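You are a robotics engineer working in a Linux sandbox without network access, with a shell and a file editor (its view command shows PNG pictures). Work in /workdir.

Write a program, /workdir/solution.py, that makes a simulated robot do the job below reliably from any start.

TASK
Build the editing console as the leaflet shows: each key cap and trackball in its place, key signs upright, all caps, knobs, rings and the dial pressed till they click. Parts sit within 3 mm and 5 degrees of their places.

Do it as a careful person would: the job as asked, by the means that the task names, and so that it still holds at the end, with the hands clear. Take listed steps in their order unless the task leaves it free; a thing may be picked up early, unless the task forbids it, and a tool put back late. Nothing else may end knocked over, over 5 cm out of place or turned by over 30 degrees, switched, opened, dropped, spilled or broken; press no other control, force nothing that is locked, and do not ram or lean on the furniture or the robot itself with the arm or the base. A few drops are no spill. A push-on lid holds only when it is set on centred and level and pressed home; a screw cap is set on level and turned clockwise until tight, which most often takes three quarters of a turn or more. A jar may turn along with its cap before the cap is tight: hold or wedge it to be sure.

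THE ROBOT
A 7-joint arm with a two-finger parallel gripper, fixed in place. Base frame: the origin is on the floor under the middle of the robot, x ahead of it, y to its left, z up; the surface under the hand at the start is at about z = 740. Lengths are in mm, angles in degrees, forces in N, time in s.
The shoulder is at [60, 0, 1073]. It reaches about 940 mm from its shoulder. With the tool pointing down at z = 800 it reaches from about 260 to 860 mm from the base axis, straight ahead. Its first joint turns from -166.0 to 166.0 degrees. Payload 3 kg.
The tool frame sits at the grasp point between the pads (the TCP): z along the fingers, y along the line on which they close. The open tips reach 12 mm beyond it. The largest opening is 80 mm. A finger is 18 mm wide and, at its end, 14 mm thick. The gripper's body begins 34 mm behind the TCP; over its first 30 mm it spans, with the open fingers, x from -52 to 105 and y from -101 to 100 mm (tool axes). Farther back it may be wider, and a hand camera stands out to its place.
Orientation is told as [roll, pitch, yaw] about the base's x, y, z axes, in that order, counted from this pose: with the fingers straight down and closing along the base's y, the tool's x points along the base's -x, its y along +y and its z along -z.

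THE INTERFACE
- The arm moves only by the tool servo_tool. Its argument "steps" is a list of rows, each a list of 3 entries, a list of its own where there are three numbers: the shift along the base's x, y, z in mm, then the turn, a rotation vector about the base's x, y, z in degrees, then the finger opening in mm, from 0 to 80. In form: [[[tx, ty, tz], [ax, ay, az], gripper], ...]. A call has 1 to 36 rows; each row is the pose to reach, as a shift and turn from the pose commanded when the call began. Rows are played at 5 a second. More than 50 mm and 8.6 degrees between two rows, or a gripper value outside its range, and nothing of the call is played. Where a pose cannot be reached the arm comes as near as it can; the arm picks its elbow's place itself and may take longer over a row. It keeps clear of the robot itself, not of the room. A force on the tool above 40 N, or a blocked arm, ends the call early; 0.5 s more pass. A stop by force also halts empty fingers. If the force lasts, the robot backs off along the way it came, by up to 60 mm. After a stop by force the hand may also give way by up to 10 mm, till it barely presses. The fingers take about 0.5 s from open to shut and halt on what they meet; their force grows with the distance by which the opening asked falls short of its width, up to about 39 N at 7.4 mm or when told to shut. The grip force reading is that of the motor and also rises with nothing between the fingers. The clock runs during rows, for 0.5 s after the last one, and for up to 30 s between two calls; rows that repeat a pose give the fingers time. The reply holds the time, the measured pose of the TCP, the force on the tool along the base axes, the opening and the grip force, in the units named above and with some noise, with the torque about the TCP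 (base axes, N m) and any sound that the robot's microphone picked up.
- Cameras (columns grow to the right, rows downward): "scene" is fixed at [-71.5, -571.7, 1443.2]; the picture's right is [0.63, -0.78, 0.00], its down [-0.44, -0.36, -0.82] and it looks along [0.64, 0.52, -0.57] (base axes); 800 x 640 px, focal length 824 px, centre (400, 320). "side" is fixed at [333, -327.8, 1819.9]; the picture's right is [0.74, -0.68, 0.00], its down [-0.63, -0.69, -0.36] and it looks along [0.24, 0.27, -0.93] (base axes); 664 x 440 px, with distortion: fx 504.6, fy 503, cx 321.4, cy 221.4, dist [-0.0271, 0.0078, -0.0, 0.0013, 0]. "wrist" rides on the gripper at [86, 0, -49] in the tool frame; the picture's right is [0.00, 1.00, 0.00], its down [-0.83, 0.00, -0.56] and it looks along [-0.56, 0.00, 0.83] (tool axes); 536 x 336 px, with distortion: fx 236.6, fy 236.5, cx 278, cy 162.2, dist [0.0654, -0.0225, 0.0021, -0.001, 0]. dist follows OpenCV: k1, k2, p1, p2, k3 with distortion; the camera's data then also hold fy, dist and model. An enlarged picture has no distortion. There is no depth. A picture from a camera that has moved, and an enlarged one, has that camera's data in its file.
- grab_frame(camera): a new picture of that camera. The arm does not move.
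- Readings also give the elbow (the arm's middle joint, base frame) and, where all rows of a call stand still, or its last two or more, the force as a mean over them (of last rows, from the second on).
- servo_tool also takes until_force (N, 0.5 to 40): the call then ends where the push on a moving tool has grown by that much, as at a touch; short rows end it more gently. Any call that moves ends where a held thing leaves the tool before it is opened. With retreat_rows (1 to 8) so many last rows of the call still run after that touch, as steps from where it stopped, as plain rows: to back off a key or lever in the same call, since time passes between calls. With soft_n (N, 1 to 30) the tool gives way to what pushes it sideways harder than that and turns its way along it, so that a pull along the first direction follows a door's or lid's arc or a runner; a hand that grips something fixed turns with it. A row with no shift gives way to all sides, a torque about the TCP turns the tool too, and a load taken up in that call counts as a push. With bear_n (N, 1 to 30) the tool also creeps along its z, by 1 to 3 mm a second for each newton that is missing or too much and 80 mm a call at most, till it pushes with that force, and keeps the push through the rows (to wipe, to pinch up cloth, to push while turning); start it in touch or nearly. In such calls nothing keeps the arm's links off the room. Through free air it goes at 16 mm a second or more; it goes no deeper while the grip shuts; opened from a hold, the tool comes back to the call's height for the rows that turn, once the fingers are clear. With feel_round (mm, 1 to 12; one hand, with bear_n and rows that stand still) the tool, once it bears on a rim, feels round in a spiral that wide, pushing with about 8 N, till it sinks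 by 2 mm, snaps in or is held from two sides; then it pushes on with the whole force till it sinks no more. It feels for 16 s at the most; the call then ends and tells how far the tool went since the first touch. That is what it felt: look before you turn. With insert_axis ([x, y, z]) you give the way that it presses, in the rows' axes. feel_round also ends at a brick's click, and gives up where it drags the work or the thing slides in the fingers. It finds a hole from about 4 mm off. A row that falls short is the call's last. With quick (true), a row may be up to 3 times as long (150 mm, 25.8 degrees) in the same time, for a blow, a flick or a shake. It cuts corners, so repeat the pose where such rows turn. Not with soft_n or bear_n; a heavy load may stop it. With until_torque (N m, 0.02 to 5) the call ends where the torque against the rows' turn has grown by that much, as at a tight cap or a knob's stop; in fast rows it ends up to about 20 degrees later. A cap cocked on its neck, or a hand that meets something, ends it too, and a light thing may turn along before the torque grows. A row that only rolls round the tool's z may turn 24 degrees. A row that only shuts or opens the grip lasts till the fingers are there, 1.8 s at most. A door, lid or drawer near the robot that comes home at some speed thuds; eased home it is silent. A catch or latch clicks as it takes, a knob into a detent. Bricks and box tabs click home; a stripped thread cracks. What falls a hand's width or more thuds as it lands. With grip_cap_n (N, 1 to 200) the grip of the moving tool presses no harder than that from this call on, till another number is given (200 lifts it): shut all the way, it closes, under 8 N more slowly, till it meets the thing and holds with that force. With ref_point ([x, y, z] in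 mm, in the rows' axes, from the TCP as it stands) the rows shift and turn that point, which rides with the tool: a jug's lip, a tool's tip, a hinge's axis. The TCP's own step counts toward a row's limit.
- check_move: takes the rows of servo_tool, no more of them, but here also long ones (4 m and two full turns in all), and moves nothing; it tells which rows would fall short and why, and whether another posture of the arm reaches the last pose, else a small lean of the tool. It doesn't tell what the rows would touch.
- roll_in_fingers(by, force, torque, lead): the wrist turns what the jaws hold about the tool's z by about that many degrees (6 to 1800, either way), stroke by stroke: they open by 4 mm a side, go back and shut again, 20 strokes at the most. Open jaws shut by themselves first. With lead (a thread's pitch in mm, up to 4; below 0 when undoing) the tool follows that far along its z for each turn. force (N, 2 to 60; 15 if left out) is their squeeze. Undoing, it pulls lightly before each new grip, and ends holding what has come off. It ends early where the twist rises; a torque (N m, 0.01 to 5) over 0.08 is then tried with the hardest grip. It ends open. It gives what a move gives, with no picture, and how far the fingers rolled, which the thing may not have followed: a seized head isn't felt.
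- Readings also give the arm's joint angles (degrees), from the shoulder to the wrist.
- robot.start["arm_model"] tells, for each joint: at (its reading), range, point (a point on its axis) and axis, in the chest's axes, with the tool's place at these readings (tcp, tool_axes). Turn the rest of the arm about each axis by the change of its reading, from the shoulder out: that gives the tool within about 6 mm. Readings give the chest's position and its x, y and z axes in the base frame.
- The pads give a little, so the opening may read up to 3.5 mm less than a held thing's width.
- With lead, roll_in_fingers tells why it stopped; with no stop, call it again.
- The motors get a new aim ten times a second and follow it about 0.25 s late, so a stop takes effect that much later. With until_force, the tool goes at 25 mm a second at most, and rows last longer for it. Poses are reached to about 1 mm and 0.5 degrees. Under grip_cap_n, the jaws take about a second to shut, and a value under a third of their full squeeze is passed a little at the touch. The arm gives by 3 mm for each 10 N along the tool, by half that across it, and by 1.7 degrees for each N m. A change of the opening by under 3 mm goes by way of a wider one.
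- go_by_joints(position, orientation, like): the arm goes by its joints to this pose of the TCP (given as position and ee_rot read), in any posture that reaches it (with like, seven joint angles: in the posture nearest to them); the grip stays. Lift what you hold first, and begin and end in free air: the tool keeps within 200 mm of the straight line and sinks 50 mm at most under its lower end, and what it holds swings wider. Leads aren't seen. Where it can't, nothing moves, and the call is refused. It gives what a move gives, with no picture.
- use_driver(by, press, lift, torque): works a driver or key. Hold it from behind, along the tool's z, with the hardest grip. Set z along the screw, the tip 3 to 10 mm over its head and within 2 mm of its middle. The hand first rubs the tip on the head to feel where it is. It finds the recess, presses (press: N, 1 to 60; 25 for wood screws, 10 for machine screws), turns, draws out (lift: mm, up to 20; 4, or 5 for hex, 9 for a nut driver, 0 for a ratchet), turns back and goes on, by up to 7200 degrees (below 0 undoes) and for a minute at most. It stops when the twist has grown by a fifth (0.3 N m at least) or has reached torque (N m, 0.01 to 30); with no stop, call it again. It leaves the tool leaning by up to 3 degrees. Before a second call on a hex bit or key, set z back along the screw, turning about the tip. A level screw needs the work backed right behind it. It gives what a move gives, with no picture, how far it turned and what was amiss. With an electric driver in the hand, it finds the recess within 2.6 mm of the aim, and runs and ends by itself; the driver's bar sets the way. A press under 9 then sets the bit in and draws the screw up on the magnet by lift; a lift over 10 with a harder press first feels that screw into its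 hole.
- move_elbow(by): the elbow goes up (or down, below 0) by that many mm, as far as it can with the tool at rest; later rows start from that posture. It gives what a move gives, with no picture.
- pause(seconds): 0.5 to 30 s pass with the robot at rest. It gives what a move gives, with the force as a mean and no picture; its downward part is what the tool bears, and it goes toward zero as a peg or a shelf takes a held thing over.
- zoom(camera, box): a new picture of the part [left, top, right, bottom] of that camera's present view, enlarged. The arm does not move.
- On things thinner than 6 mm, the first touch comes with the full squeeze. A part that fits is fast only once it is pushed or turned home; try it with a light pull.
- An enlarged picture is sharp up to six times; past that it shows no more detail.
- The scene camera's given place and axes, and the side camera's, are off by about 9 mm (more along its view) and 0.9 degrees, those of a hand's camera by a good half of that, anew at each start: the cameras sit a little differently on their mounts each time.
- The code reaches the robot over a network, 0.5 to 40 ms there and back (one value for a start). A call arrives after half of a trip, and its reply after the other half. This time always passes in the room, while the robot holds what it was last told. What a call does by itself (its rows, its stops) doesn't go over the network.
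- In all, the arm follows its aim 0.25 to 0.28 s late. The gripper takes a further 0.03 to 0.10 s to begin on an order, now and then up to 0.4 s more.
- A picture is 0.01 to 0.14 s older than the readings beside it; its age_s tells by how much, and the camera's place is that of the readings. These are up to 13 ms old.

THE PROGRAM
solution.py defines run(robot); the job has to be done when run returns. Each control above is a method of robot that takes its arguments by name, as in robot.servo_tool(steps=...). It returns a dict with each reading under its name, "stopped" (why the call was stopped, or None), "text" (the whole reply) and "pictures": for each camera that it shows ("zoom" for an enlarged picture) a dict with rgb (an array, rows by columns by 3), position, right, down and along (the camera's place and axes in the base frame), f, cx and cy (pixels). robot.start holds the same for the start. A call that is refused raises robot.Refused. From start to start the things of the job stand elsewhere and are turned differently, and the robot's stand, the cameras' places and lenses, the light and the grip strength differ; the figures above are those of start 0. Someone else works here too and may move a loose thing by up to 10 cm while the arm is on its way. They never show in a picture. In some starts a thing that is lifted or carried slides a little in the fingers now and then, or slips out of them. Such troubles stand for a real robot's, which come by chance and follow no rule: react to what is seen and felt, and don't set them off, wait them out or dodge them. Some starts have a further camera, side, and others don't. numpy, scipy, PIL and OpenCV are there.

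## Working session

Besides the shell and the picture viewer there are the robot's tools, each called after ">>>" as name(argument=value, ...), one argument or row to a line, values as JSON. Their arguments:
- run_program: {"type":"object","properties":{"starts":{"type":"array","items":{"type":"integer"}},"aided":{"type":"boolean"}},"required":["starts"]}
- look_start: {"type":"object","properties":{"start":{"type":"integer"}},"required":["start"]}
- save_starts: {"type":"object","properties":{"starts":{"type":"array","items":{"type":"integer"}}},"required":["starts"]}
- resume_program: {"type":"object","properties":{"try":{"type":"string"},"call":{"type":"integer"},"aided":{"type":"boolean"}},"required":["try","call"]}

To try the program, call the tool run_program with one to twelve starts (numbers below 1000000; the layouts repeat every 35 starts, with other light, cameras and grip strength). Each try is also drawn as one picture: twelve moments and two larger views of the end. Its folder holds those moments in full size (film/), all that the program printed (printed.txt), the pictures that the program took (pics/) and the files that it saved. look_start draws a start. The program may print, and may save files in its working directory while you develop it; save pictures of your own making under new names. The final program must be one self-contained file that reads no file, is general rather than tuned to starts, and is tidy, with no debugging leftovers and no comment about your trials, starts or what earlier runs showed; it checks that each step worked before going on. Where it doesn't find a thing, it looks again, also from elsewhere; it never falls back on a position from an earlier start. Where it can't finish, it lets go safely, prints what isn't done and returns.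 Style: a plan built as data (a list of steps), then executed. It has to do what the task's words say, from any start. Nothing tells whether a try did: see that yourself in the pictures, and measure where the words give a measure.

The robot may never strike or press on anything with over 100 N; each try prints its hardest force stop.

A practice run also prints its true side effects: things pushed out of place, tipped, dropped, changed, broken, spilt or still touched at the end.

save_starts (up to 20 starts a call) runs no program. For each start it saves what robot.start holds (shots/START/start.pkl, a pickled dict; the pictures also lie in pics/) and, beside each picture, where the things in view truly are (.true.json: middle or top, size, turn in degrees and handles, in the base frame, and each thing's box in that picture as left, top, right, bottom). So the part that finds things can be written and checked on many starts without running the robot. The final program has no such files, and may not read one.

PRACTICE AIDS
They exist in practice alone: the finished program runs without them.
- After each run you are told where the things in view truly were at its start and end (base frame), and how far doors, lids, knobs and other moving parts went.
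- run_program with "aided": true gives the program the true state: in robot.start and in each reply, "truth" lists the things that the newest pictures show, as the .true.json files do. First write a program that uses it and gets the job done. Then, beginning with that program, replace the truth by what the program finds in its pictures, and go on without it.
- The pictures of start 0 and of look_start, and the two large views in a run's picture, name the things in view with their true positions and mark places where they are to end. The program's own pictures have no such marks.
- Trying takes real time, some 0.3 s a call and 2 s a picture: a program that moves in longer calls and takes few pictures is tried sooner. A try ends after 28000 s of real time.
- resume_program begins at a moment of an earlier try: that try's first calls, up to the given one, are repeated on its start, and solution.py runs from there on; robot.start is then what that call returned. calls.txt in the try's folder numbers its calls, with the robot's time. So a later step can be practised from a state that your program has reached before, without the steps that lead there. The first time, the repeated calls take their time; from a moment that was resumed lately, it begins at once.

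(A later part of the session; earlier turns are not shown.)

```bash
cd /workdir && cat src/e_shapes.py src/f_fit.py src/g_bench.py
```

```text
# ---------------------------------------------------------------- shapes

def circle(angles):
    return np.stack([np.cos(angles), np.sin(angles), np.zeros_like(angles)], axis=-1)


def box_distance(excess):
    return length(np.maximum(excess, 0.0)) + np.minimum(excess.max(axis=-1), 0.0)


class Shape:
    """A solid round its own origin, with a width, a height, a radius and a skin of points."""

    @cached_property
    def span(self):
        return length(self.skin).max()


class Block(Shape):
    """A box with rounded edges."""

    INNER_EDGE = 0.35

    def __init__(self, size, rounding):
        self.half, self.rounding = np.array(size, float) / 2, rounding
        self.width, self.height, self.radius = size[1], size[2], length(self.half[:2]) - 0.4 * rounding
        axes = np.eye(3)
        self.edges = np.array([(axes[k], a * axes[k - 1], b * axes[k - 2])
                               for k in range(3) for a in (-1, 1) for b in (-1, 1)]).transpose(1, 0, 2)
        points = np.array([p for p in itertools.product(np.linspace(-1, 1, 5), repeat=3) if 1 in np.abs(p)])
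        self.skin = points * (self.half - rounding) + rounding * unit(np.trunc(points))

    def distance(self, points):
        return box_distance(np.abs(points) - self.half + self.rounding) - self.rounding

    def outline(self, eye, density):
        """Points on the edges seen from the eye, the edges' directions there, and how distinct each should be."""
        along, first, second = self.edges
        core = self.half - self.rounding
        middles = (first + second) * core
        sight = (eye - middles) * (1 - along)
        faces = sum((sight * normal).sum(axis=1) > self.rounding for normal in (first, second))
        grazing = unit(np.cross(along, sight))
        grazing *= np.sign((grazing * (first + second)).sum(axis=1, keepdims=True))
        middles = middles + self.rounding * np.where(faces[:, None] == 1, grazing, unit(first + second))
        count = 4 * density
        points = middles[:, None] + np.linspace(-0.88, 0.88, count)[:, None] * (along * core)[:, None]
        weights = np.where(faces == 1, 1.0, self.INNER_EDGE)
        seen = faces > 0
        return points[seen].reshape(-1, 3), np.repeat(along[seen], count, axis=0), np.repeat(weights[seen], count)


class Drum(Shape):
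    """A cylinder; with a bore, a ring. A shiny one mirrors the ground, so that its foot hardly shows."""

    def __init__(self, diameter, height, bore=0.0, foot_bore=None, shiny=False, ribbed=False):
        self.width, self.radius, self.height = diameter, diameter / 2, height
        self.bore, self.foot_bore, self.ribbed = bore / 2, (foot_bore or bore) / 2, ribbed
        self.near_rim, self.foot = (1.0, 0.25) if shiny else (0.25, 0.7)
        spokes = circle(np.linspace(0, 2 * np.pi, 24, endpoint=False))
        rims = [(self.radius, z) for z in (-0.5, -0.25, 0.0, 0.25, 0.5)]
        rims += [(max(self.bore, self.radius / 2), z) for z in (-0.5, 0.5)]
        self.skin = np.concatenate([r * spokes + z * height * UP for r, z in rims])

    def distance(self, points):
        radial = length(points[..., :2])
        outside = np.maximum(radial - self.radius, self.bore - radial) if self.bore else radial - self.radius
        return box_distance(np.stack([outside, np.abs(points[..., 2]) - self.height / 2], axis=-1))

    def outline(self, eye, density):
        end = np.copysign(self.height / 2, eye[2]) * UP
        end_seen = abs(eye[2]) > self.height / 2
        bearing = np.arctan2(eye[1], eye[0])
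        spokes = circle(bearing + (np.arange(24 * density) + 0.5) * np.pi / (12 * density))
        around = spokes[:, [1, 0, 2]] * (-1.0, 1.0, 0.0)
        near = spokes @ eye > self.radius
        plain = np.ones(len(spokes))
        pieces = [(end + self.radius * spokes, around, np.where(near & end_seen, self.near_rim, 1.0)),
                  (self.radius * spokes[near] - end, around[near], self.foot * plain[near])]
        if self.bore and end_seen:
            pieces.append((end + (self.bore if eye[2] > 0 else self.foot_bore) * spokes, around, plain))
        if self.ribbed and end_seen:
            pieces.append((end + 0.8 * self.radius * spokes, spokes, 1.5 * plain))
        if length(eye[:2]) > self.radius + 0.2 * abs(eye[2]):
            heights = np.linspace(-0.7, 0.7, 3 * density)[:, None] * end
            for spoke in circle(bearing + np.array([-1, 1]) * np.arccos(self.radius / length(eye[:2]))):
                pieces.append((self.radius * spoke + heights, np.tile(UP, (len(heights), 1)), np.ones(len(heights))))
        return tuple(map(np.concatenate, zip(*pieces)))


class Ball(Shape):
    def __init__(self, diameter):
        self.width, self.radius, self.height = diameter, diameter / 2, diameter
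        self.skin = self.radius * unit(Block((2, 2, 2), 0.0).skin)

    def distance(self, points):
        return length(points) - self.radius

    def outline(self, eye, density):
        axis = unit(eye)
        spokes = circle(np.arange(32 * density) * np.pi / (16 * density)) @ turn(lean_of(axis)).T
        ratio = self.radius / length(eye)
        points = self.radius * (ratio * axis + np.sqrt(max(1 - ratio ** 2, 0.0)) * spokes)
        return points, np.cross(axis, spokes), np.ones(len(points))


CAP = Block((20.0, 20.0, 13.0), 1.7)
KNOB = Drum(23.0, 18.0)
DIAL = Drum(35.8, 22.0, shiny=True, ribbed=True)
BALL_RING = Drum(56.0, 15.0, bore=33.0, foot_bore=45.0, shiny=True)
SHUTTLE_RING = Drum(57.5, 14.0, bore=38.4)
BALL = Ball(34.0)
RINGS = (BALL_RING, SHUTTLE_RING)
PART_SHAPES = (CAP, KNOB, BALL, *RINGS, DIAL)


# ---------------------------------------------------------------- fitting shapes to pictures

def pictured_outline(shape, pose, view, density):
    """The outline's points, with their pixels, their normals in the picture and their weights."""
    points, directions, weights = shape.outline(apply(inverse(pose), view.eye), density)
    placed = apply(pose, points)
    pixels = view.project(placed)
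    along = unit(view.project(placed + 0.1 * directions @ pose[:3, :3].T) - pixels)
    return points, pixels, along[:, ::-1] * (1.0, -1.0), weights


def seen_outline(shape, pose, view, density):
    """As much of the pictured outline as the view shows."""
    outline = pictured_outline(shape, pose, view, density)
    seen = view.inside(outline[1], 2.0) & ~view.hides(apply(pose, outline[0]))
    return [column[seen] for column in outline]


def nearest_edges(view, pixels, normals, reach):
    """How far along each normal the clearest edge of that direction lies, and how clear it is (0 to 1)."""
    steps = np.linspace(-reach, reach, 2 * int(np.clip(2 * reach, 4, 24)) + 1)
    tensor = sample(view.edge_tensor, pixels[:, None] + steps[:, None] * normals[:, None])
    strength, clarity = view.edges_across(tensor, normals[:, :1], normals[:, 1:])
    peaks = np.zeros_like(strength, bool)
    peaks[:, 1:-1] = (strength[:, 1:-1] >= strength[:, :-2]) & (strength[:, 1:-1] > strength[:, 2:])
    best = np.clip((peaks * clarity * np.sqrt(strength) * np.exp(-(steps / reach) ** 2)).argmax(axis=1),
                   1, len(steps) - 2)
    rows = np.arange(len(pixels))
    before, at, after = (strength[rows, best + k] for k in (-1, 0, 1))
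    fraction = np.clip(0.5 * (after - before) / np.maximum(2 * at - before - after, 1e-9), -0.5, 0.5)
    return steps[best] + fraction * (steps[1] - steps[0]), (clarity * peaks)[rows, best]


def refine(shape, pose, views, reaches=(3.0, 2.0, 1.5, 1.0, 0.7, 0.5), freedom=(1, 1, 1, 1, 1, 1)):
    """Moves the shape until its outline lies on the edges in the views. Freedom: three shifts, three turns."""
    free = np.flatnonzero(freedom)
    for reach in reaches:
        matrix, vector = 0.02 * np.eye(len(free)), np.zeros(len(free))
        for view in views:
            points, pixels, normals, weights = seen_outline(shape, pose, view, 3)
            if len(points) == 0:
                continue
            scale = view.scale(pose[:3, 3])
            offsets, clarity = nearest_edges(view, pixels, normals, max(reach * scale, 1.5))
            arms = points @ pose[:3, :3].T
            moved = view.project((arms + pose[:3, 3])[:, None] + 0.01 * np.eye(3)) - pixels[:, None]
            by_shift = np.einsum("nkp,np->nk", moved, normals) / (0.01 * scale)
            slopes = np.c_[by_shift, np.cross(arms, by_shift) / shape.radius][:, free]
            errors = offsets / scale
            weights = weights * clarity * min(scale, 6.0) / (1 + (errors / (0.5 * reach)) ** 2)
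            matrix += slopes.T @ (slopes * weights[:, None])
            vector += slopes.T @ (errors * weights)
        step = np.zeros(6)
        step[free] = np.linalg.solve(matrix + 0.002 * np.trace(matrix) * np.eye(len(free)), vector)
        pose = pose_of(pose[:3, 3] + step[:3], turn(np.degrees(step[3:] / shape.radius)) @ pose[:3, :3])
    return pose


def support(shape, pose, view):
    """The share of the outline that lies on edges in the view; edges of one direction alone count for little."""
    points, pixels, normals, weights = seen_outline(shape, pose, view, 3)
    if len(points) < 20:
        return 0.0
    tolerance = 0.7 + 0.35 * view.scale(pose[:3, 3])
    offsets, clarity = nearest_edges(view, pixels, normals, 1.6 * tolerance)
    weights = weights * (circle(np.arange(6) * np.pi / 6)[:, :2] @ normals.T) ** 4
    shares = weights @ (clarity * np.exp(-0.5 * (offsets / tolerance) ** 2)) / (weights.sum(axis=1) + 1e-6)
    return float(np.sqrt(shares.mean() * shares.min()))


class Scan:
    """Tries a shape's outline at many places that lie close together."""

    def __init__(self, views, places):
        self.places, self.middle = places, places.mean(axis=0)
        self.views = []
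        for view in views:
            spots = np.rint(view.project(places)).astype(int) @ (1, view.size[0])
            self.views.append((view, view.project(self.middle), *np.unique(spots, return_inverse=True)))

    def likeness(self, shape, rotation):
        total = 0.0
        for view, centre, spots, spot_of_place in self.views:
            _, pixels, normals, weights = pictured_outline(shape, pose_of(self.middle, rotation), view, 1)
            layers = np.rint(heading(normals.T) * View.DIRECTIONS / 180.0).astype(int) % View.DIRECTIONS
            offsets = np.rint(pixels - centre).astype(int) @ (1, view.size[0]) + layers * view.size.prod()
            share = view.edge_layers.take(spots[:, None] + offsets, mode="clip") @ (weights / weights.sum())
            total = total + np.sqrt(share)[spot_of_place]
        return (total / len(self.views)) ** 2

    def best(self, shape, rotations, count=1):
        """The likeliest few of the rotations, each as its likeness and its pose at the best place."""
        table = np.array([self.likeness(shape, rotation) for rotation in rotations])
        return [(table[k].max(), pose_of(self.places[table[k].argmax()], rotations[k]))
                for k in np.argsort(-table.max(axis=1))[:count]]


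# ---------------------------------------------------------------- the bench

@dataclass(eq=False)
class Thing:
    shape: object
    pose: np.ndarray
    support: float = 0.0  # how well the pictures bear it out
    misfits: dict = field(default_factory=dict)  # how far its colour is from that of each part
    name: str = ""  # known once it has been seen from close by
    fitted: bool = False  # built into the console

    @property
    def place(self):
        return self.pose[:3, 3]

    @property
    def skin(self):
        return apply(self.pose, self.shape.skin)

    def distance(self, points):
        return self.shape.distance((points - self.place) @ self.pose[:3, :3])


def slab(x0, x1, y0, y1, top):
    return Thing(Block((x1 - x0, y1 - y0, 2 * top), 0.0), pose_of(((x0 + x1) / 2, (y0 + y1) / 2, 0.0)))


def peg(x, y, diameter, top, bore=0.0):
    return Thing(Drum(diameter, 2 * top, bore), pose_of((x, y, 0.0)))


FLOORS = ((*BOARD, BOARD_TOP), (*NEXT_BOARD, BOARD_TOP), (*CONSOLE, PANEL_TOP))
LARGE_THINGS = (
    *(slab(*floor) for floor in FLOORS),
    slab(-80.0, 8.0, 470.0, 540.0, 98.0),  # the neighbour's posts
    slab(60.0, 155.0, 463.0, 550.0, 122.0),  # the neighbour's filter and fan
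    slab(-110.0, 440.0, 580.0, 1100.0, 230.0),  # the rest of the neighbour's work
    slab(435.0, 600.0, -900.0, 1100.0, 1000.0),  # the wall
    Thing(Block((100.0, 430.0, 310.0), 0.0), pose_of((328.0, -182.0, 108.0), turn((0.0, 29.7, 0.0)))))  # the leaflet
FIXED_THINGS = (
    *LARGE_THINGS,
    slab(55.0, 162.0, 439.0, 560.0, 27.0),  # the filter's stand
    *(peg(x, 415.0, 26.0, 23.0) for x in (-71.0, -11.0, 50.0, 110.0)),  # the neighbour's nuts
    *(peg(x, -215.0, 32.0, 13.5, bore=22.0) for x in (-70.0, 0.0, 70.0)),  # wooden rests on the board
    Thing(Ball(210.0), pose_of((320.0, 192.0, 5.0))), Thing(Ball(150.0), pose_of((290.0, 505.0, 0.0))),  # rags
    *(slab(x - 7.5, x + 7.5, y - 7.5, y + 7.5, 40.7) for x, y in STEMS), *(peg(*at, 5.6, 46.3) for at in STEMS),
    *(peg(*at, 6.0, 50.0) for at in KNOB_SHAFTS), *(peg(*at, 42.7, 41.0, bore=35.3) for at in SOCKETS),
    peg(*JOG_SHAFT, 36.2, 42.0), peg(*JOG_SHAFT, 6.0, 53.0))
SCREENS = [(thing.pose, thing.shape.half - 1.0) for thing in LARGE_THINGS]


def floor_height(points):
    return np.max([within(floor, points) * floor[4] for floor in FLOORS], axis=0)


class Obstacles:
    """The table, the fixed things and some parts."""

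    def __init__(self, parts=()):
        self.things = [*FIXED_THINGS, *parts]
        self.low = np.array([thing.skin.min(axis=0) for thing in self.things]) - 1.0
        self.high = np.array([thing.skin.max(axis=0) for thing in self.things]) + 1.0

    def clearance(self, points, limit=0.0):
        """The least distance from the points to any obstacle, up to a limit; below 0 inside one."""
        least = min(points[:, 2].min(), limit)
        low, high = self.low - limit, self.high + limit
        near = np.flatnonzero(np.all((low < points.max(axis=0)) & (high > points.min(axis=0)), axis=1))
        inside = np.logical_and.reduce([(points[:, k] > low[near, k, None]) & (points[:, k] < high[near, k, None])
                                        for k in range(3)])
        for k in np.flatnonzero(inside.any(axis=1)):
            least = min(least, self.things[near[k]].distance(points[inside[k]]).min())
        return least


BARE_BENCH = Obstacles()
```

```bash
cd /workdir && cat src/h_looks.py src/i_search.py
```

```text
# ---------------------------------------------------------------- colours and signs

FLOOR_TINTS = {0.0: (1.0, 1.0, 1.0), BOARD_TOP: (1.28, 1.09, 0.9), PANEL_TOP: (0.49, 0.5, 0.54)}
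PARTS = {  # each part's shape, and its colour as a share of the table's
    "green cap": (CAP, (0.43, 1.03, 0.54)), "red cap": (CAP, (1.29, 0.41, 0.41)),
    "yellow cap": (CAP, (1.47, 1.34, 0.37)), "blue cap": (CAP, (0.39, 0.61, 1.42)),
    "purple cap": (CAP, (0.82, 0.46, 1.21)), "brown cap": (CAP, (0.85, 0.57, 0.46)),
    "orange cap": (CAP, (1.46, 0.81, 0.34)), "white cap": (CAP, (1.5, 1.51, 1.65)),
    "teal cap": (CAP, (0.34, 1.04, 1.14)), "pink cap": (CAP, (1.47, 0.93, 1.22)),
    "black ball": (BALL, (0.26, 0.25, 0.25)), "grey ball": (BALL, (0.8, 0.81, 0.88)),
    "white ball": (BALL, (1.38, 1.37, 1.37)), "knob": (KNOB, (0.37, 0.36, 0.4)),
    "ball ring": (BALL_RING, (1.32, 1.34, 1.52)), "shuttle ring": (SHUTTLE_RING, (0.39, 0.39, 0.44)),
    "dial": (DIAL, (1.08, 1.08, 1.23))}
LETTERS = {  # each letter's width, and its stroke as x, y, x, y, ...
    "A": (72, (10, 64, 36, 5, 62, 64, 54, 46, 18, 46)),
    "C": (72, (61, 18, 53, 9, 39, 5, 19, 13, 11, 35, 19, 56, 39, 64, 53, 60, 62, 50)),
    "D": (72, (14, 6, 38, 6, 55, 14, 62, 35, 55, 55, 38, 63, 14, 63, 14, 6)),
    "I": (28, (14, 5, 14, 64)),
    "K": (72, (14, 5, 14, 64, 14, 45, 57, 5, 32, 30, 60, 64)),
    "M": (83, (14, 64, 14, 5, 20, 5, 42, 64, 63, 5, 69, 5, 69, 64)),
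    "N": (72, (14, 64, 14, 5, 58, 64, 58, 5)),
    "O": (78, (39, 5, 19, 13, 11, 35, 19, 56, 39, 64, 59, 56, 67, 35, 59, 13, 39, 5)),
    "R": (72, (14, 64, 14, 6, 48, 6, 59, 14, 59, 28, 48, 37, 14, 37, 42, 37, 60, 64)),
    "T": (61, (6, 6, 55, 6, 30, 6, 30, 64)),
    "U": (72, (14, 5, 14, 46, 21, 60, 36, 64, 51, 60, 58, 46, 58, 5))}
WORDS = {"green cap": "IN", "red cap": "OUT", "yellow cap": "CUT", "blue cap": "MARK", "purple cap": "UNDO"}
SYMBOLS = {  # on a face of 240 units: arrowheads as their base and tip, and bars as their two sides
    "brown cap": ([(185, 82)], [(54, 82)]), "orange cap": ([(119, 41), (191, 117)], []),
    "white cap": ([(75, 184)], []), "teal cap": ([(48, 125), (121, 198)], []), "pink cap": ([(56, 158)], [(159, 186)])}
LIGHT_MARKS = ("green cap", "red cap", "blue cap", "purple cap", "brown cap", "teal cap")
HOLE = "hole"
OVERTURN = pose_of(rotation=np.diag([1.0, -1.0, -1.0]))


def tint_of(thing, views):
    """The thing's colour as a share of the table's colour in the same light."""
    shape = thing.shape
    spokes = circle(np.arange(40) * np.pi / 20)
    inside = apply(thing.pose, spokes * 0.8 * shape.radius if shape in RINGS else 0.75 * shape.skin)
    around = np.concatenate([thing.place + spokes * (shape.span + gap) for gap in (5.0, 10.0, 16.0)])
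    around[:, 2] = floor_height(around)
    floors = np.array([FLOOR_TINTS[height] for height in around[:, 2]])
    return np.mean([np.median(view.colours(inside), axis=0) / (np.median(view.colours(around) / floors, axis=0) + 1.0)
                    for view in views], axis=0)


def colour_misfits(thing, views):
    """For each part of the thing's shape, how far the thing's colour is from it; up to about 1 is usual."""
    seen = np.log(tint_of(thing, views) + 0.2)
    misfits = {}
    for name, (shape, tint) in PARTS.items():
        if shape is thing.shape:
            known = np.log(np.add(tint, 0.2))
            shade = np.mean(seen - known)
            misfits[name] = np.hypot(length(seen - known - shade) / (0.09 + 0.3 * known.std()),
                                     shade / (0.5 if shape in (BALL_RING, DIAL) else 0.22))
    return misfits


@cache
def drawn_mark(name):
    """The inner 16 mm of a face with a cap's sign or with a hole, at 4 pixels per mm."""
    face = np.zeros((240, 240), np.uint8)
    if name in WORDS:
        widths = [LETTERS[letter][0] for letter in WORDS[name]]
        size = min(1.13, 173.0 / sum(widths))
        for k, letter in enumerate(WORDS[name]):
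            stroke = np.reshape(LETTERS[letter][1], (-1, 2)) + (sum(widths[:k]) - sum(widths) / 2, -36.0)
            cv2.polylines(face, [np.int32(120.5 + size * stroke)], False, 255, round(13 * size))
    elif name in SYMBOLS:
        for base, tip in SYMBOLS[name][0]:
            cv2.fillPoly(face, [np.int32([(base, 65), (base, 174), (tip, 120)])], 255)
        for left, right in SYMBOLS[name][1]:
            face[65:175, left:right] = 255
    else:
        cv2.circle(face, (120, 120), 42, 255, -1)
    mark = cv2.GaussianBlur(cv2.resize(np.float32(face), (80, 80), interpolation=cv2.INTER_AREA), (0, 0), 0.8)
    return mark[8:-8, 8:-8] * (1 if name in LIGHT_MARKS else -1)


def top_faces(shape, pose, views):
    """The inner 18 mm of the shape's top, with its x pointing up, from each view that shows it."""
    steps = np.arange(8.875, -9.0, -0.25)
    points = apply(pose, grid(steps, steps, shape.height / 2))
    faces = []
    for view in views:
        seen = view.shows(points) & ~view.hides(points)
        if unit(view.eye - pose[:3, 3]) @ pose[:3, 2] > 0.35 and seen.mean() > 0.4:
            face = np.sqrt(view.colours(points)).mean(axis=-1)
            faces.append(cv2.GaussianBlur(np.where(seen, face, np.median(face[seen])), (0, 0), 0.7))
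    return faces


def mark_likeness(faces, name, quarter_turns=0):
    """How well the faces show the mark, turned anticlockwise by so many quarters."""
    mark = np.ascontiguousarray(np.rot90(drawn_mark(name), quarter_turns))
    return np.mean([cv2.matchTemplate(face, mark, cv2.TM_CCOEFF_NORMED).max() for face in faces]) if faces else 0.0


def read_sign(pose, views, misfits):
    """The likeness, the name and the true pose of a cap with this top, or with this top turned by quarters."""
    faces = top_faces(CAP, pose, views)
    readings = [(mark_likeness(faces, name, k), name, pose @ pose_of(rotation=turn_z(90.0 * k)))
                for name in misfits for k in range(4)]
    return max(readings, key=lambda reading: reading[0] - 0.1 * misfits[reading[1]])


# ---------------------------------------------------------------- finding parts in pictures

def attitudes(shape, tilts, step):
    """Rotations of the shape that are tilted by these angles and about a step apart otherwise."""
    if shape is BALL:
        return [np.eye(3)]
    rotations = []
    for tilt in tilts:
        count = max(1, 4 * round(90.0 * np.sin(np.radians(tilt)) / step))
        for bearing in np.arange(count) * 360.0 / count:
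            for spin in np.arange(0.0, 90.0, step) if shape is CAP else (0.0,):
                rotations.append(turn_z(bearing) @ turn((0.0, tilt, 0.0)) @ turn_z(spin))
    return rotations


@cache
def ways_to_lie(shape, at_a_step):
    """The height of the shape's middle and its rotations: flat or leaning on a board's edge, and on its side."""
    flat = attitudes(shape, (0.0, 180.0) if shape is BALL_RING else (0.0,), 15.0)
    if shape is BALL:
        return [(shape.radius, flat)]
    if at_a_step:
        tilt = 370.0 / shape.radius
        flat += attitudes(shape, (tilt,), min(1.5 * tilt, 30.0))
    sideways = [turn_z(bearing) @ turn((0.0, 90.0, 0.0)) for bearing in range(0, 180, 15)]
    return [(shape.height / 2, flat), (shape.width / 2, sideways)]


def fit(shape, pose, views, **options):
    pose = refine(shape, pose, views, **options)
    return Thing(shape, pose, support=np.mean([support(shape, pose, view) ** 0.5 for view in views]) ** 2)


def credit(thing):
    """The thing's support, less something if it stands on its side, which parts seldom do."""
    return thing.support * (1.0 if abs(thing.pose[2, 2]) > 0.6 else 0.85 if thing.shape in (CAP, KNOB) else 0.65)


def overlap(one, other):
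    """Whether two things share so much room that only one of them can be there."""
    apart = length(one.place - other.place)
    return apart < one.shape.span + other.shape.span and (
        apart < 8.0 or min(one.distance(other.skin).min(), other.distance(one.skin).min()) < -3.5)


def can_lie_there(thing, obstacles):
    """Whether the thing rests on something, or sits on a place that is meant for its shape."""
    return abs(obstacles.clearance(thing.skin, 5.0)) < 3.5 or any(
        PARTS[step.part][0] is thing.shape and -2.0 < thing.place[2] - step.place[2] < 14.0
        and length(thing.place[:2] - step.place[:2]) < 3.0 for step in PLAN)


def spot_parts(views, area, obstacles):
    """What may be parts within a rectangle of the bench, going by their outlines and colours."""
    edges = [np.linspace(low, high, int(np.ceil((high - low) / 48.0)) + 1) for low, high in (area[:2], area[2:])]
    for (x0, x1), (y0, y1) in itertools.product(*map(itertools.pairwise, edges)):
        around = grid(np.arange(x0 - 15.0, x1 + 15.0), np.arange(y0 - 15.0, y1 + 15.0), 15.0)
        if min(view.busyness(around) for view in views) < 15.0:
            continue
        floors = floor_height(around)
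        levels = np.unique(np.r_[floors.ravel(), floors.min() + 4.5 * (np.ptp(floors) > 0)])
        if floors.max() == PANEL_TOP:
            levels = np.r_[levels, PANEL_TOP + 5.0, PANEL_TOP - 10.0]
        plane = grid(np.arange(x0, x1, 0.9), np.arange(y0, y1, 0.9), 0.0).reshape(-1, 3)
        for shape in PART_SHAPES:
            for height, rotations in ways_to_lie(shape, len(levels) > 1):
                scan = Scan(views, np.concatenate([plane + (level + height) * UP for level in levels]))
                likeness, pose = scan.best(shape, rotations)[0]
                if likeness > 0.42 and (BARE_BENCH.clearance(pose[None, :3, 3], 5.0) > 2.0):
                    thing = fit(shape, pose, views, reaches=(2.5, 2.0, 1.5, 1.0))
                    thing.misfits = colour_misfits(thing, views)
                    if credit(thing) > 0.33 and min(thing.misfits.values()) < 2.0 and can_lie_there(thing, obstacles):
                        yield thing


def pin_down(thing, views, obstacles):
    """The best fit of the thing's shape near its supposed pose in close views, or None."""
    shape = thing.shape
    coarse = [view.reduced(26.0 / (shape.span + 4.0) / view.scale(thing.place)) for view in views]
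    steps = np.arange(-7.0, 7.1, 1.0)
    scan = Scan(coarse, thing.place + np.array(list(itertools.product(steps, repeat=3))))
    poses = [thing.pose] + [pose for _, rotations in ways_to_lie(shape, True)
                            for _, pose in scan.best(shape, rotations, 2)]
    best = None
    for thorough in (False, True):
        if thorough:
            poses = [pose for _, pose in scan.best(shape, attitudes(shape, range(10, 91, 10), 13.0), 12)]
        for pose in poses:
            found = fit(shape, refine(shape, pose, coarse, (2.5, 2.0, 1.5)), views, reaches=(1.5, 1.0, 0.7, 0.5))
            if can_lie_there(found, obstacles) and (best is None or found.support > best.support):
                best = found
        if best and best.support > (0.55 if abs(best.pose[2, 2]) > 0.995 else 0.8):
            break
    if best and (shape is BALL or abs(best.pose[2, 2]) > (0.985 if shape is DIAL else 0.997)):
        best.pose = pose_of(best.place, turn(-lean_of(best.pose[:3, 2] * np.sign(best.pose[2, 2]))) @ best.pose[:3, :3])
        best = fit(shape, best.pose, views, reaches=(0.7, 0.5), freedom=(1, 1, 1, 0, 0, shape is CAP))
    return best


def identify(thing, views):
    """Names the thing and finds which way up it is. Returns whether the views leave no doubt of that."""
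    thing.misfits = colour_misfits(thing, views)
    thing.name = min(thing.misfits, key=thing.misfits.get)
    poses = sorted((thing.pose, thing.pose @ OVERTURN), key=lambda pose: -pose[2, 2])
    lying = poses[0][2, 2] < 0.6
    if thing.shape in (BALL, SHUTTLE_RING):
        thing.pose = poses[0]
        return True
    if thing.shape is BALL_RING:
        votes = [2 * np.mean([support(thing.shape, pose, view) for view in views]) for pose in poses]
    else:
        faces = [top_faces(thing.shape, pose, views) for pose in poses]
        holes = [mark_likeness(side, HOLE) for side in faces]
        votes = [0.5 - hole if side else 0.0 for side, hole in zip(faces, holes)]
    if thing.shape is CAP:
        signs, names, poses = zip(*(read_sign(pose, views, thing.misfits) for pose in poses))
        votes = [sign - max(hole, 0.4) if side else 0.0 for side, sign, hole in zip(faces, signs, holes)]
        top = np.argmax(votes)
        thing.name, thing.pose = names[top], poses[top]
        DEBUG("sign", names, np.array(signs), np.array(holes))
        return signs[top] > 0.65 or (lying and np.ptp(votes) > 0.25)
    DEBUG("votes", np.array(votes))
    thing.pose = poses[np.argmax(votes)]
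    return np.ptp(votes) > 0.2 or not lying
```

```bash
cd /workdir && cat src/j_hand.py src/k_eyes.py t_look.py devlog.py dv.py build.py
```

```text
# ---------------------------------------------------------------- planning grasps

TIGHT, ROOMY = 1.3, 5.0  # the margins that the fingers must have and that they should have
PITCH_RANGE = (-30.0, 48.0)  # how far the hand leans at the table, with the camera's side down and up
HOVER = 100.0


@cache
def hand_points(opening, margin):
    """Points on the fingers, the gripper's body, the camera and the wrist, in the tool frame."""
    points = []
    for z in (13.0, 9.0, 4.0, -3.0, -12.0, -22.0, -34.0):
        half, thick = 9.0 + margin, 14.0 + margin + 0.26 * (12.0 - z)
        for x, y in itertools.product(np.linspace(-half, half, 5), np.linspace(0.0, thick, 4)):
            if z == 13.0 or abs(x) == half or y == thick:
                points += [(x, opening / 2 + y, z), (x, -opening / 2 - y, z)]
    margin *= 2.0
    xs, ys = np.linspace(-52.0 - margin, 34.0 + margin, 7), np.linspace(-101.0 - margin, 101.0 + margin, 15)
    for x, y in itertools.product(xs, ys):
        points.append((x, y, margin - (46.0 if x < -45.0 else 37.0)))
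        if x in xs[[0, -1]] or y in ys[[0, -1]]:
            points += [(x, y, -70.0), (x, y, -105.0)]
    for x, z in ((72.0, -56.0), (88.0, -50.0), (105.0, -54.0), (122.0, -75.0), (105.0, -95.0), (70.0, -120.0)):
        points += [(x + margin, y, z) for y in (-14.0 - margin, 0.0, 14.0 + margin)]
    spokes = circle(np.arange(16) * np.pi / 8)
    return np.concatenate([points, *((85.0 + margin) * spokes + z * UP for z in (-150.0, -210.0, -280.0))])


@dataclass
class Grasp:
    tool: np.ndarray  # the tool's pose on the bench
    held: np.ndarray  # the part's pose in the tool frame
    opening: float


def pitch_of(held):
    """How far the hand leans, with the camera's side up, when the part that it holds is upright."""
    return heading((-held[2, 2], held[0, 2]))


def landing(held):
    """How best to set a held part down: the hand's pitch, the part's tilt at rest, and how far it topples."""
    pitch = pitch_of(held)
    for tilt, most in ((0.0, 43.0), (90.0, 20.0), (180.0, 180.0)):
        wanted = pitch - np.copysign(tilt, pitch)
        allowed = np.clip(wanted, *PITCH_RANGE)
        if abs(wanted - allowed) <= most:
            return allowed, tilt, abs(wanted - allowed)


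def bite(shape, held):
    """The share of the part's flank that lies between the pads."""
    across, high = {CAP: (8.0, 5.0), BALL: (4.0, 4.0)}.get(shape, (3.0, shape.height / 2))
    flank = grid(np.linspace(-across, across, 5), np.linspace(-high, high, 7), 0.0) @ turn_z(pitch_of(held)).T
    x, z = flank[..., 0] + held[0, 3], flank[..., 1] + held[2, 3]
    return np.clip(np.minimum(9.0 - np.abs(x), 12.0 - z) / 2.0, 0.0, 1.0).mean()


def backed_off(tool, distance):
    """The tool drawn upward, but not along the line on which the fingers close."""
    return shifted(tool, distance * unit(UP - tool[2, 1] * tool[:3, 1]))


def all_grasps(part):
    """Ways to take a part by its flanks, each with a cost. The closing fingers may turn the part a little."""
    shape = part.shape
    spins = np.arange(0.0, 360.0, 90.0 if shape is CAP else 15.0)
    for spin, twist, levelling in itertools.product(spins, (0, -20, 20) if shape is CAP else (0,), (0.0, 12.0)):
        line = part.pose[:3, :3] @ turn_z(spin)[:, 1]
        slope = np.degrees(np.arcsin(np.clip(line[2], -1.0, 1.0)))
        if abs(slope) > 35.0 or (levelling and abs(slope) < 3.0):
            continue
        levelling = np.clip(slope, -levelling, levelling)
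        nudge = turn_z(twist) @ turn(levelling * unit(np.cross(UP, line)))
        upright = turn_z(heading(line) + twist - 90.0) @ turn((slope - levelling, 0.0, 0.0))
        for pitch in np.arange(-36.0, 55.0, 6.0):
            rotation = upright @ turn((0.0, pitch, 0.0)) @ TOOL_DOWN
            attitude = TOOL_DOWN if shape is BALL else rotation.T @ nudge @ part.pose[:3, :3]
            _, tilt, topple = landing(attitude)
            if tilt > (90.0 if part.pose[2, 2] < -0.4 else 0.0):
                continue
            cost = 0.1 * abs(pitch) + 0.15 * abs(pitch_of(attitude)) + 0.3 * (topple + abs(levelling)) + abs(twist)
            for weakness, offset in holds(shape, round(pitch_of(attitude))):
                grasp = pose_of(part.place - rotation @ offset, rotation), pose_of(offset, attitude)
                yield cost + weakness, Grasp(*grasp, shape.width * (1.28 if twist else 1.0) + 9.0)
                yield cost + weakness + 6.0, Grasp(*grasp, shape.width * (1.28 if twist else 1.0) + 5.0)


@cache
def holds(shape, pitch):
    """Places for the part's middle between the pads, each with a cost for a weak hold."""
    attitude = (turn((0.0, pitch, 0.0)) @ TOOL_DOWN).T
    offsets = [np.array((x, 0.0, z)) for x in (0.0, -3.0, 3.0, -6.0, 6.0) for z in np.arange(5.5, 16.5, 1.5)]
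    shares = [(bite(shape, pose_of(offset, attitude)), offset) for offset in offsets]
    return [(50.0 * (1.0 - share) ** 2 + 0.4 * abs(offset[0]), offset)
            for share, offset in shares if share > (0.65 if shape is BALL else 0.28)]


class Planner:
    """Chooses grasps and places to let go at, among the parts as they lie now."""

    SET_ASIDE_COST = 18.0

    def __init__(self, arm, parts):
        self.arm, self.parts, self.obstacles = arm, parts, Obstacles(parts)
        self.shoulder, self.yaw = arm.shoulder, arm.yaw_of(arm.pose)

    def room(self, tool, opening, margin=TIGHT):
        """0 if the hand has this margin all round, else less."""
        wrist = apply(tool, (0.0, 0.0, -207.0))
        inward = unit(np.cross(np.cross(tool[:3, 2], self.shoulder - wrist), tool[:3, 2]))
        joint = wrist + 88.0 * inward + 4.5 * BALL.skin
        return self.obstacles.clearance(np.r_[apply(tool, hand_points(opening, margin)), joint])

    def fits(self, tool, opening):
        """Whether the hand can come down to this pose."""
        return (self.arm.spare_reach(tool) >= 0.0 and self.room(tool, opening) >= 0.0
                and all(self.room(backed_off(tool, up), opening) >= 0.0 for up in (12.0, 30.0, 70.0)))

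    def awkwardness(self, tool, opening):
        """A cost for a hand that is cramped or at full stretch."""
        return (-1.5 * self.room(shifted(tool, 0.5 * UP), opening, ROOMY)
                + 0.3 * max(0.0, 25.0 - self.arm.spare_reach(tool)))

    def turning(self, tool):
        return 0.015 * abs(self.arm.yaw_of(tool) - self.yaw)

    def seatings(self, shape, held, place):
        """Yields the tool poses that bring a held part upright to its place."""
        for yaw in (0.0,) if shape is CAP else np.arange(0.0, 360.0, 15.0):
            tool = pose_of(place, turn_z(yaw)) @ inverse(held)
            if abs(pitch_of(held)) < 25.0 and self.fits(shifted(tool, 0.7 * UP), shape.width + 5.0):
                yield tool

    def seating(self, shape, held, place):
        return min(self.seatings(shape, held, place), default=None,
                   key=lambda tool: self.awkwardness(tool, shape.width + 5.0) + self.turning(tool))

    def grasps(self, part, place=None):
        """Yields the grasps that the hand has room for, the best first; one that serves the place is better."""
        serves, waiting = {}, []
        for order, (cost, grasp) in enumerate(sorted(all_grasps(part), key=lambda entry: entry[0])):
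            while waiting and waiting[0][0] <= cost:
                yield heapq.heappop(waiting)[2]
            if self.fits(grasp.tool, grasp.opening):
                key = tuple(grasp.held[:3, 0 if part.shape is CAP else 2:].round(2).ravel())
                if key not in serves:
                    serves[key] = place is None or next(self.seatings(part.shape, grasp.held, place), None) is not None
                cost += self.awkwardness(grasp.tool, grasp.opening) + self.turning(grasp.tool)
                heapq.heappush(waiting, (cost + self.SET_ASIDE_COST * (not serves[key]), order, grasp))
        yield from (grasp for _, _, grasp in sorted(waiting))

    def free_spots(self, shape, near, away_from=None):
        """Level places with room for the fingers all round a part, the handiest first."""
        spots = grid(np.arange(-240.0, 130.0, 15.0), np.arange(-300.0, 310.0, 15.0), 0.0).reshape(-1, 3)
        spots[:, 2] = floor_height(spots)
        costs = 0.4 * length(spots - near) + 0.3 * length(spots) + np.abs(length(spots - self.shoulder) - 620.0)
        disc = np.concatenate([circle(np.arange(24) * np.pi / 12) * r for r in np.arange(shape.span + 32.0, 0.0, -8.0)])
        for spot in spots[np.argsort(costs)]:
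            if (np.ptp(floor_height(spot + disc)) == 0 and self.obstacles.clearance(spot + disc + 3.0 * UP) >= 0.0
                    and (away_from is None or length(spot - away_from) > 130.0)):
                yield spot

    def set_downs(self, shape, held, spot):
        """The tool poses that set a held part down at the spot, the best first."""
        tools = []
        for yaw in np.arange(0.0, 360.0, 20.0):
            tool = pose_of(spot, turn_z(yaw) @ turn((0.0, landing(held)[0], 0.0)) @ TOOL_DOWN)
            points = apply(tool, np.r_[apply(held, shape.skin), hand_points(shape.width + 9.0, TIGHT)])
            tools.append(shifted(tool, (spot[2] + 0.1 - points[:, 2].min()) * UP))
        outward = unit((spot - self.shoulder)[:2])
        return sorted((tool for tool in tools if self.fits(tool, shape.width + 9.0)),
                      key=lambda tool: self.turning(tool) + 8.0 * abs(tool[:2, 2] @ outward))

    def ways(self, goal, opening, load):
        """Yields waypoints through free air to the goal, for a hand with a load of points."""
        start = self.arm.pose
        middle = 0.85 * np.zeros(3) + 0.15 * self.shoulder
        for roundabout, height in itertools.product((False, True), (HOVER, 140.0, 190.0, 250.0, 320.0)):
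            ends = [shifted(pose, max(0.0, height - pose[2, 3]) * UP) for pose in (start, goal)]
            stops = [pose_of((*middle[:2], pose[2, 3]), pose[:3, :3]) for pose in ends if roundabout]
            way = [ends[0], *stops, ends[1]]
            poses = [pose for a, b in itertools.pairwise(way) for pose in self.arm.between(a, b, 25.0)]
            slack = min(0.0, self.room(start, opening, ROOMY), self.room(goal, opening, ROOMY)) * (height > 300.0)
            if all(self.arm.spare_reach(pose) > -5.0 and self.room(pose, opening, ROOMY) >= slack
                   and self.obstacles.clearance(apply(pose, load), 8.0) >= 8.0 for pose in poses):
                yield way[start[2, 3] >= height:] + [goal] * int(goal[2, 3] < height)


# ---------------------------------------------------------------- moving about and looking

CUBE = np.array(list(itertools.product((-1.0, 1.0), repeat=3)))
MAIN_AREAS = [(x, x + 185.0, y, y + 280.0) for k, x in enumerate((-300.0, -115.0, 70.0))
              for y in (-420.0, -140.0, 140.0)[::(-1) ** k]]
OUTER_AREAS = [(255.0, 400.0, 270.0, 470.0), (-300.0, -115.0, 420.0, 660.0), (-115.0, 70.0, 400.0, 480.0),
               (70.0, 255.0, 400.0, 480.0), *((-410.0, -300.0, y, y + 280.0) for y in (-420.0, -140.0, 140.0))]


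class Scout:
    """Takes the hand about the bench and keeps track of the parts."""

    def __init__(self, arm, camera):
        self.arm, self.camera = arm, camera
        self.parts = []
        self.last_seen = {}

    def planner(self, *spared):
        return Planner(self.arm, [part for part in self.parts if part not in spared])

    def travel(self, goal, opening=None, load=np.zeros((1, 3)), then=()):
        """Goes to a pose, if a way leads there and on to the further poses. Returns whether it went."""
        opening = self.arm.opening if opening is None else opening
        planner = self.planner()
        for way in itertools.islice(planner.ways(goal, round(max(opening, self.arm.reply["grip_width"])), load), 0, 8, 5):
            poses = self.arm.through([*way, *then])
            easy = all(pose[2, 2] < -0.96 and self.arm.spare_reach(pose) > 15.0 for pose in poses)
            if easy or self.arm.reaches(poses):
                self.arm.opening = opening
                self.arm.move(*way)
                return True
        return False

    def view(self, points):
        """A view of the points that knows what the fingers and the large things hide."""
        middle = self.arm.reply["grip_width"] / 2 + 12.0
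        fingers = [(self.arm.pose @ pose_of((0.0, y, -14.0)), np.array((9.5, 12.6, 26.5))) for y in (-middle, middle)]
        return self.camera.view(points, fingers + SCREENS)

    def look(self, place, radius, dislike):
        """A close view of a place, from the direction that is least disliked and quickly reached."""
        planner, start = self.planner(), self.arm.pose
        sideways = np.cross(unit((place - planner.shoulder) * (1, 1, 0)), UP)
        rays = [turn((side, -slant, 0.0)) @ UP for side in (-28.0, 0.0, 28.0) for slant in (12.0, 26.0, 40.0)]
        choices = []
        for swing, lean in itertools.product(range(-300, 301, 30), (0.0, 20.0, 35.0)):
            rotation = tool_rotation(planner.yaw + swing, lean * sideways)
            if abs(self.arm.yaw_of(pose_of(place, rotation)) - planner.yaw - swing) > 1.0:
                continue
            for ray, distance in itertools.product(rays, (200.0, 260.0, 330.0)):
                direction = -rotation @ ray
                tool = self.camera.tool_pose(place + distance * direction, rotation)
                effort = max(abs(swing) / 8.0, length(tool[:3, 3] - start[:3, 3]) / 45.0)
                choices.append((effort + 0.2 * lean + 0.07 * distance + dislike(direction), tool, direction))
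        for _, tool, direction in sorted(choices, key=lambda choice: choice[0]):
            sight = place + np.arange(45.0, 200.0, 15.0)[:, None] * direction
            if (tool[2, 3] >= HOVER and self.arm.spare_reach(tool) > 10.0 and BARE_BENCH.clearance(sight, 15.0) >= 15.0
                    and planner.room(tool, 80.0, ROOMY) >= 0.0 and self.travel(tool, 80.0)):
                return self.view(place + 0.8 * radius * CUBE)
        raise Trouble("the camera cannot get a view of the place")

    def look_twice(self, place, radius):
        first = self.look(place, radius, lambda direction: 0.3 * abs(angle_between(direction, UP) - 38.0))
        return [first, self.look(place, radius, lambda direction: 0.05 * angle_between(direction, UP)
                                 + 0.5 * max(0.0, 48.0 - angle_between(direction, first.eye - place)))]

    def survey(self, area):
        """Looks at a rectangle of the bench from two sides and brings the list of parts in it up to date."""
        x0, x1, y0, y1 = area
        middle = np.array(((x0 + x1) / 2, (y0 + y1) / 2, 15.0))
        views = []
        for side in sorted((-135.0, 135.0), key=lambda y: abs(middle[1] + y - self.arm.pose[1, 3])):
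            eye = np.array((0.8 * middle[0] - 100.0, 0.95 * middle[1] + side, 390.0))
            outward = unit((eye - self.arm.shoulder) * (1, 1, 0))
            for shift in sorted(range(-300, 301, 20), key=abs):
                pitch = 24.0 - heading((380.0, middle[0] - eye[0] - shift * outward[0]))
                tool = self.camera.tool_pose(eye + shift * outward, tool_rotation(0.0, (0.0, pitch, 0.0)))
                if self.arm.spare_reach(tool) > 10.0 and self.travel(tool, 80.0):
                    views.append(self.view(grid((x0 - 28.0, x1 + 28.0), (y0 - 28.0, y1 + 28.0), 15.0)))
                    break
        if len(views) < 2:
            return
        spotted = list(spot_parts(views, area, Obstacles([part for part in self.parts if part.fitted])))
        DEBUG("survey", area, len(spotted), KEEP("survey", area, views))
        kept = [part for part in self.parts if part.fitted or not within(area, part.place)
                or (part.name and min(support(part.shape, part.pose, view) for view in views) > 0.3)]
        self.parts = []
        for thing in sorted(kept + spotted, reverse=True, key=lambda t: (t.fitted, bool(t.name), credit(t))):
            if thing.fitted or not any(overlap(thing, other) for other in self.parts):
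                self.parts.append(thing)

    def examine(self, thing):
        """Looks closely at a supposed part. Returns the part that is there, named and measured, or None."""
        reach = thing.shape.span + 12.0
        views = self.look_twice(thing.place, reach)
        self.parts.remove(thing)
        obstacles = Obstacles([part for part in self.parts if part.name and not overlap(part, thing)])
        part = pin_down(thing, views, obstacles)
        DEBUG("examine", SAY(thing), "->", SAY(part), KEEP("examine", thing, views))
        if part is None or part.support < 0.35:
            return None
        axis = part.pose[:3, 2]
        for face in (axis, -axis):
            if identify(part, views) or face[2] < -0.6:
                continue
            views.append(self.look(part.place, reach, lambda direction: 0.6 * angle_between(direction, face)))
            part = pin_down(part, views, obstacles) or part
        sure = identify(part, views)
        DEBUG("is", SAY(part), sure, len(views), KEEP("identify", part, views))
        if not (sure or abs(part.pose[2, 2]) < 0.6 or part.support > 0.7) or part.misfits[part.name] > 3.0:
            return None
        self.parts = [other for other in self.parts if other.fitted or not overlap(part, other)] + [part]
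        self.last_seen[part.name] = part.place
        return part

    def find(self, name):
        """The loose part of this name, freshly measured. Where it is not in sight, the bench is searched again."""
        areas = MAIN_AREAS + OUTER_AREAS
        while True:
            suspects = [part for part in self.parts
                        if not part.fitted and part.name in ("", name) and part.misfits.get(name, 9.0) < 3.0]
            if suspects:
                part = self.examine(max(suspects, key=lambda t: bool(t.name) + credit(t) - 0.2 * t.misfits[name]))
                if part and part.name == name:
                    return part
            elif areas:
                near = self.last_seen.get(name)
                areas.sort(key=lambda area: area in MAIN_AREAS if near is None else
                           length(near[:2] - np.clip(near[:2], area[::2], area[1::2])))
                self.survey(areas.pop(0))
            else:
                raise Missing(f"the {name} was not found")


def run(robot):
    robot=Tap(robot); cv2.setNumThreads(1)
    try:
        arm=Arm(robot); cam=HandCamera(arm); find_console(arm,cam); KEPT.append((0,'frame',(arm.frame,cam.mount),[]))
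        sc=Scout(arm,cam)
        for a in MAIN_AREAS: sc.survey(a)
        for p in sc.parts: DEBUG('spotted',SAY(p))
        print(len(sc.parts),'spotted')
        for st in PLAN:
            try: p=sc.find(st.part); p.fitted=True; DEBUG('FOUND',SAY(p),KEEP('found',p,[]))
            except Trouble as e: print(e)
    finally: robot.done()
import pickle, time
np.set_printoptions(suppress=True, precision=2, linewidth=200)
LOG = []
ECHO = [False]
NCALL = [0]
def DEBUG(*a):
    s = f"[{NCALL[0]}] " + " ".join(f"{x:.2f}" if isinstance(x, (float, np.floating)) else str(x) for x in a)
    LOG.append(s)
    if ECHO[0]: print(s)
class Tap:
    STD = ('stopped', 'text', 't', 'position', 'ee_rot', 'wrist_force', 'ft_torque', 'grip_width', 'grasp_force', 'joint angles', 'elbow', "joints allow a turn about the tool's z of", 'chest position', 'chest axes', 'truth', 'pictures')
    def __init__(s, robot): s.r = robot; s.start = robot.start; s.Refused = robot.Refused; s.t0 = time.time()
    def __getattr__(s, n):
        f = getattr(s.r, n)
        def g(**k):
            r = f(**k); NCALL[0] += 1
            if 'position' in r:
                DEBUG('   >', n, len(k.get('steps', [])), np.round(k['steps'][-1][0], 1) if 'steps' in k else '', {a: b for a, b in k.items() if a != 'steps'} or '', 't', r['t'], r['position'], r['ee_rot'], 'F', r['wrist_force'], 'w', r['grip_width'], r['grasp_force'], r['stopped'] or '', {a: b for a, b in r.items() if a not in s.STD} or '')
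            elif n == 'check_move': DEBUG('   > check', r['text'][:300])
            return r
        return g
    def done(s):
        open('log.txt', 'w').write('\n'.join(LOG) + '\n'); pickle.dump(KEPT, open('kept.pkl', 'wb')); print('real', round(time.time() - s.t0), 'cpu', round(time.process_time()))
KEPT = []
def pack(v): return dict(rgb=v.rgb.astype(np.uint8),f=v.focal[0],fy=v.focal[1],cx=v.centre[0]+.5,cy=v.centre[1]+.5,dist=v.dist,pose=v.pose,screens=v.screens[:2])
def KEEP(kind, what, views):
    if isinstance(what, Thing): what = (PART_SHAPES.index(what.shape), what.pose, what.name)
    for v in views:
        if not hasattr(v, 'packed'): v.packed = pack(v)
    KEPT.append((NCALL[0], kind, what, [v.packed for v in views])); return f'#{len(KEPT) - 1}'
def SAY(t):
    if t is None: return 'None'
    best = min(t.misfits, key=t.misfits.get) if t.misfits else ''
    return f"<{t.name or best + '?'} {t.place.round(1)} tilt {angle_between(t.pose[:3, 2], UP):.0f} yaw {heading(t.pose[:, 0]):.0f} s={t.support:.2f} c={t.misfits.get(t.name or best, 0):.1f}>"
from lib import *
import lib,glob,json
from mont import mont
def V(p): return View(p,p['pose'],getattr(lib,'SCREENS',()))
def draw(view,items,zoom=1,crop=None):
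    im=cv2.resize(view.rgb.astype(np.uint8)[...,::-1],None,fx=zoom,fy=zoom,interpolation=cv2.INTER_CUBIC)
    for it in items:
        sh,pose=it[:2]
        for u,v in seen_outline(sh,pose,view,2)[1]: cv2.circle(im,(int(round((u+.5)*zoom-.5)),int(round((v+.5)*zoom-.5))),1,(0,255,0),-1)
        if len(it)>2:
            u,v=(view.project(pose[:3,3])*zoom).clip(-999,9999).astype(int); cv2.putText(im,it[2],(u+12,v-12),0,.45,(0,255,255),1)
    if crop is not None:
        P,h=crop; u,v=view.project(P)*zoom; h=int(h*view.scale(P)*zoom); im=cv2.resize(cv2.getRectSubPix(im,(2*h,2*h),(float(u),float(v))),(250,250),interpolation=cv2.INTER_AREA)
    return im
def truth(s,frame):
    th={}
    for f in glob.glob(f'shots/{s%35}/pics/*.true.json'):
        for t in json.load(open(f))['things']: th[(t['name'],tuple(t['centre']))]=t
    return [(t['name'],apply(inverse(frame),t['centre']),wrapped(t['yaw']-heading(frame[:,0])),t['tilt']) for t in th.values()]
import glob,sys,re,ast
def text(debug=True):
    s=''.join(open(f).read() for f in sorted(glob.glob('/workdir/src/*.py')))
    if not debug:
        L=s.split('\n');drop=set()
        for n in ast.walk(ast.parse(s)):
            if isinstance(n,ast.Expr) and isinstance(n.value,ast.Call) and getattr(n.value.func,'id','')=='DEBUG': drop|=set(range(n.lineno-1,n.end_lineno))
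        s='\n'.join(l for i,l in enumerate(L) if i not in drop)
        return s.rstrip()+'\n'
    return s+'\n'+open('/workdir/devlog.py').read()
if __name__=='__main__':
    open('/workdir/lib.py','w').write(text())
    if len(sys.argv)>1:
        s=text(False) if sys.argv[1]=='final' else text()+open(sys.argv[1]).read()
        compile(s,'solution.py','exec'); open('/workdir/solution.py','w').write(s)
```

```bash
cd /workdir && python3 build.py t_look.py
```

```text
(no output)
```

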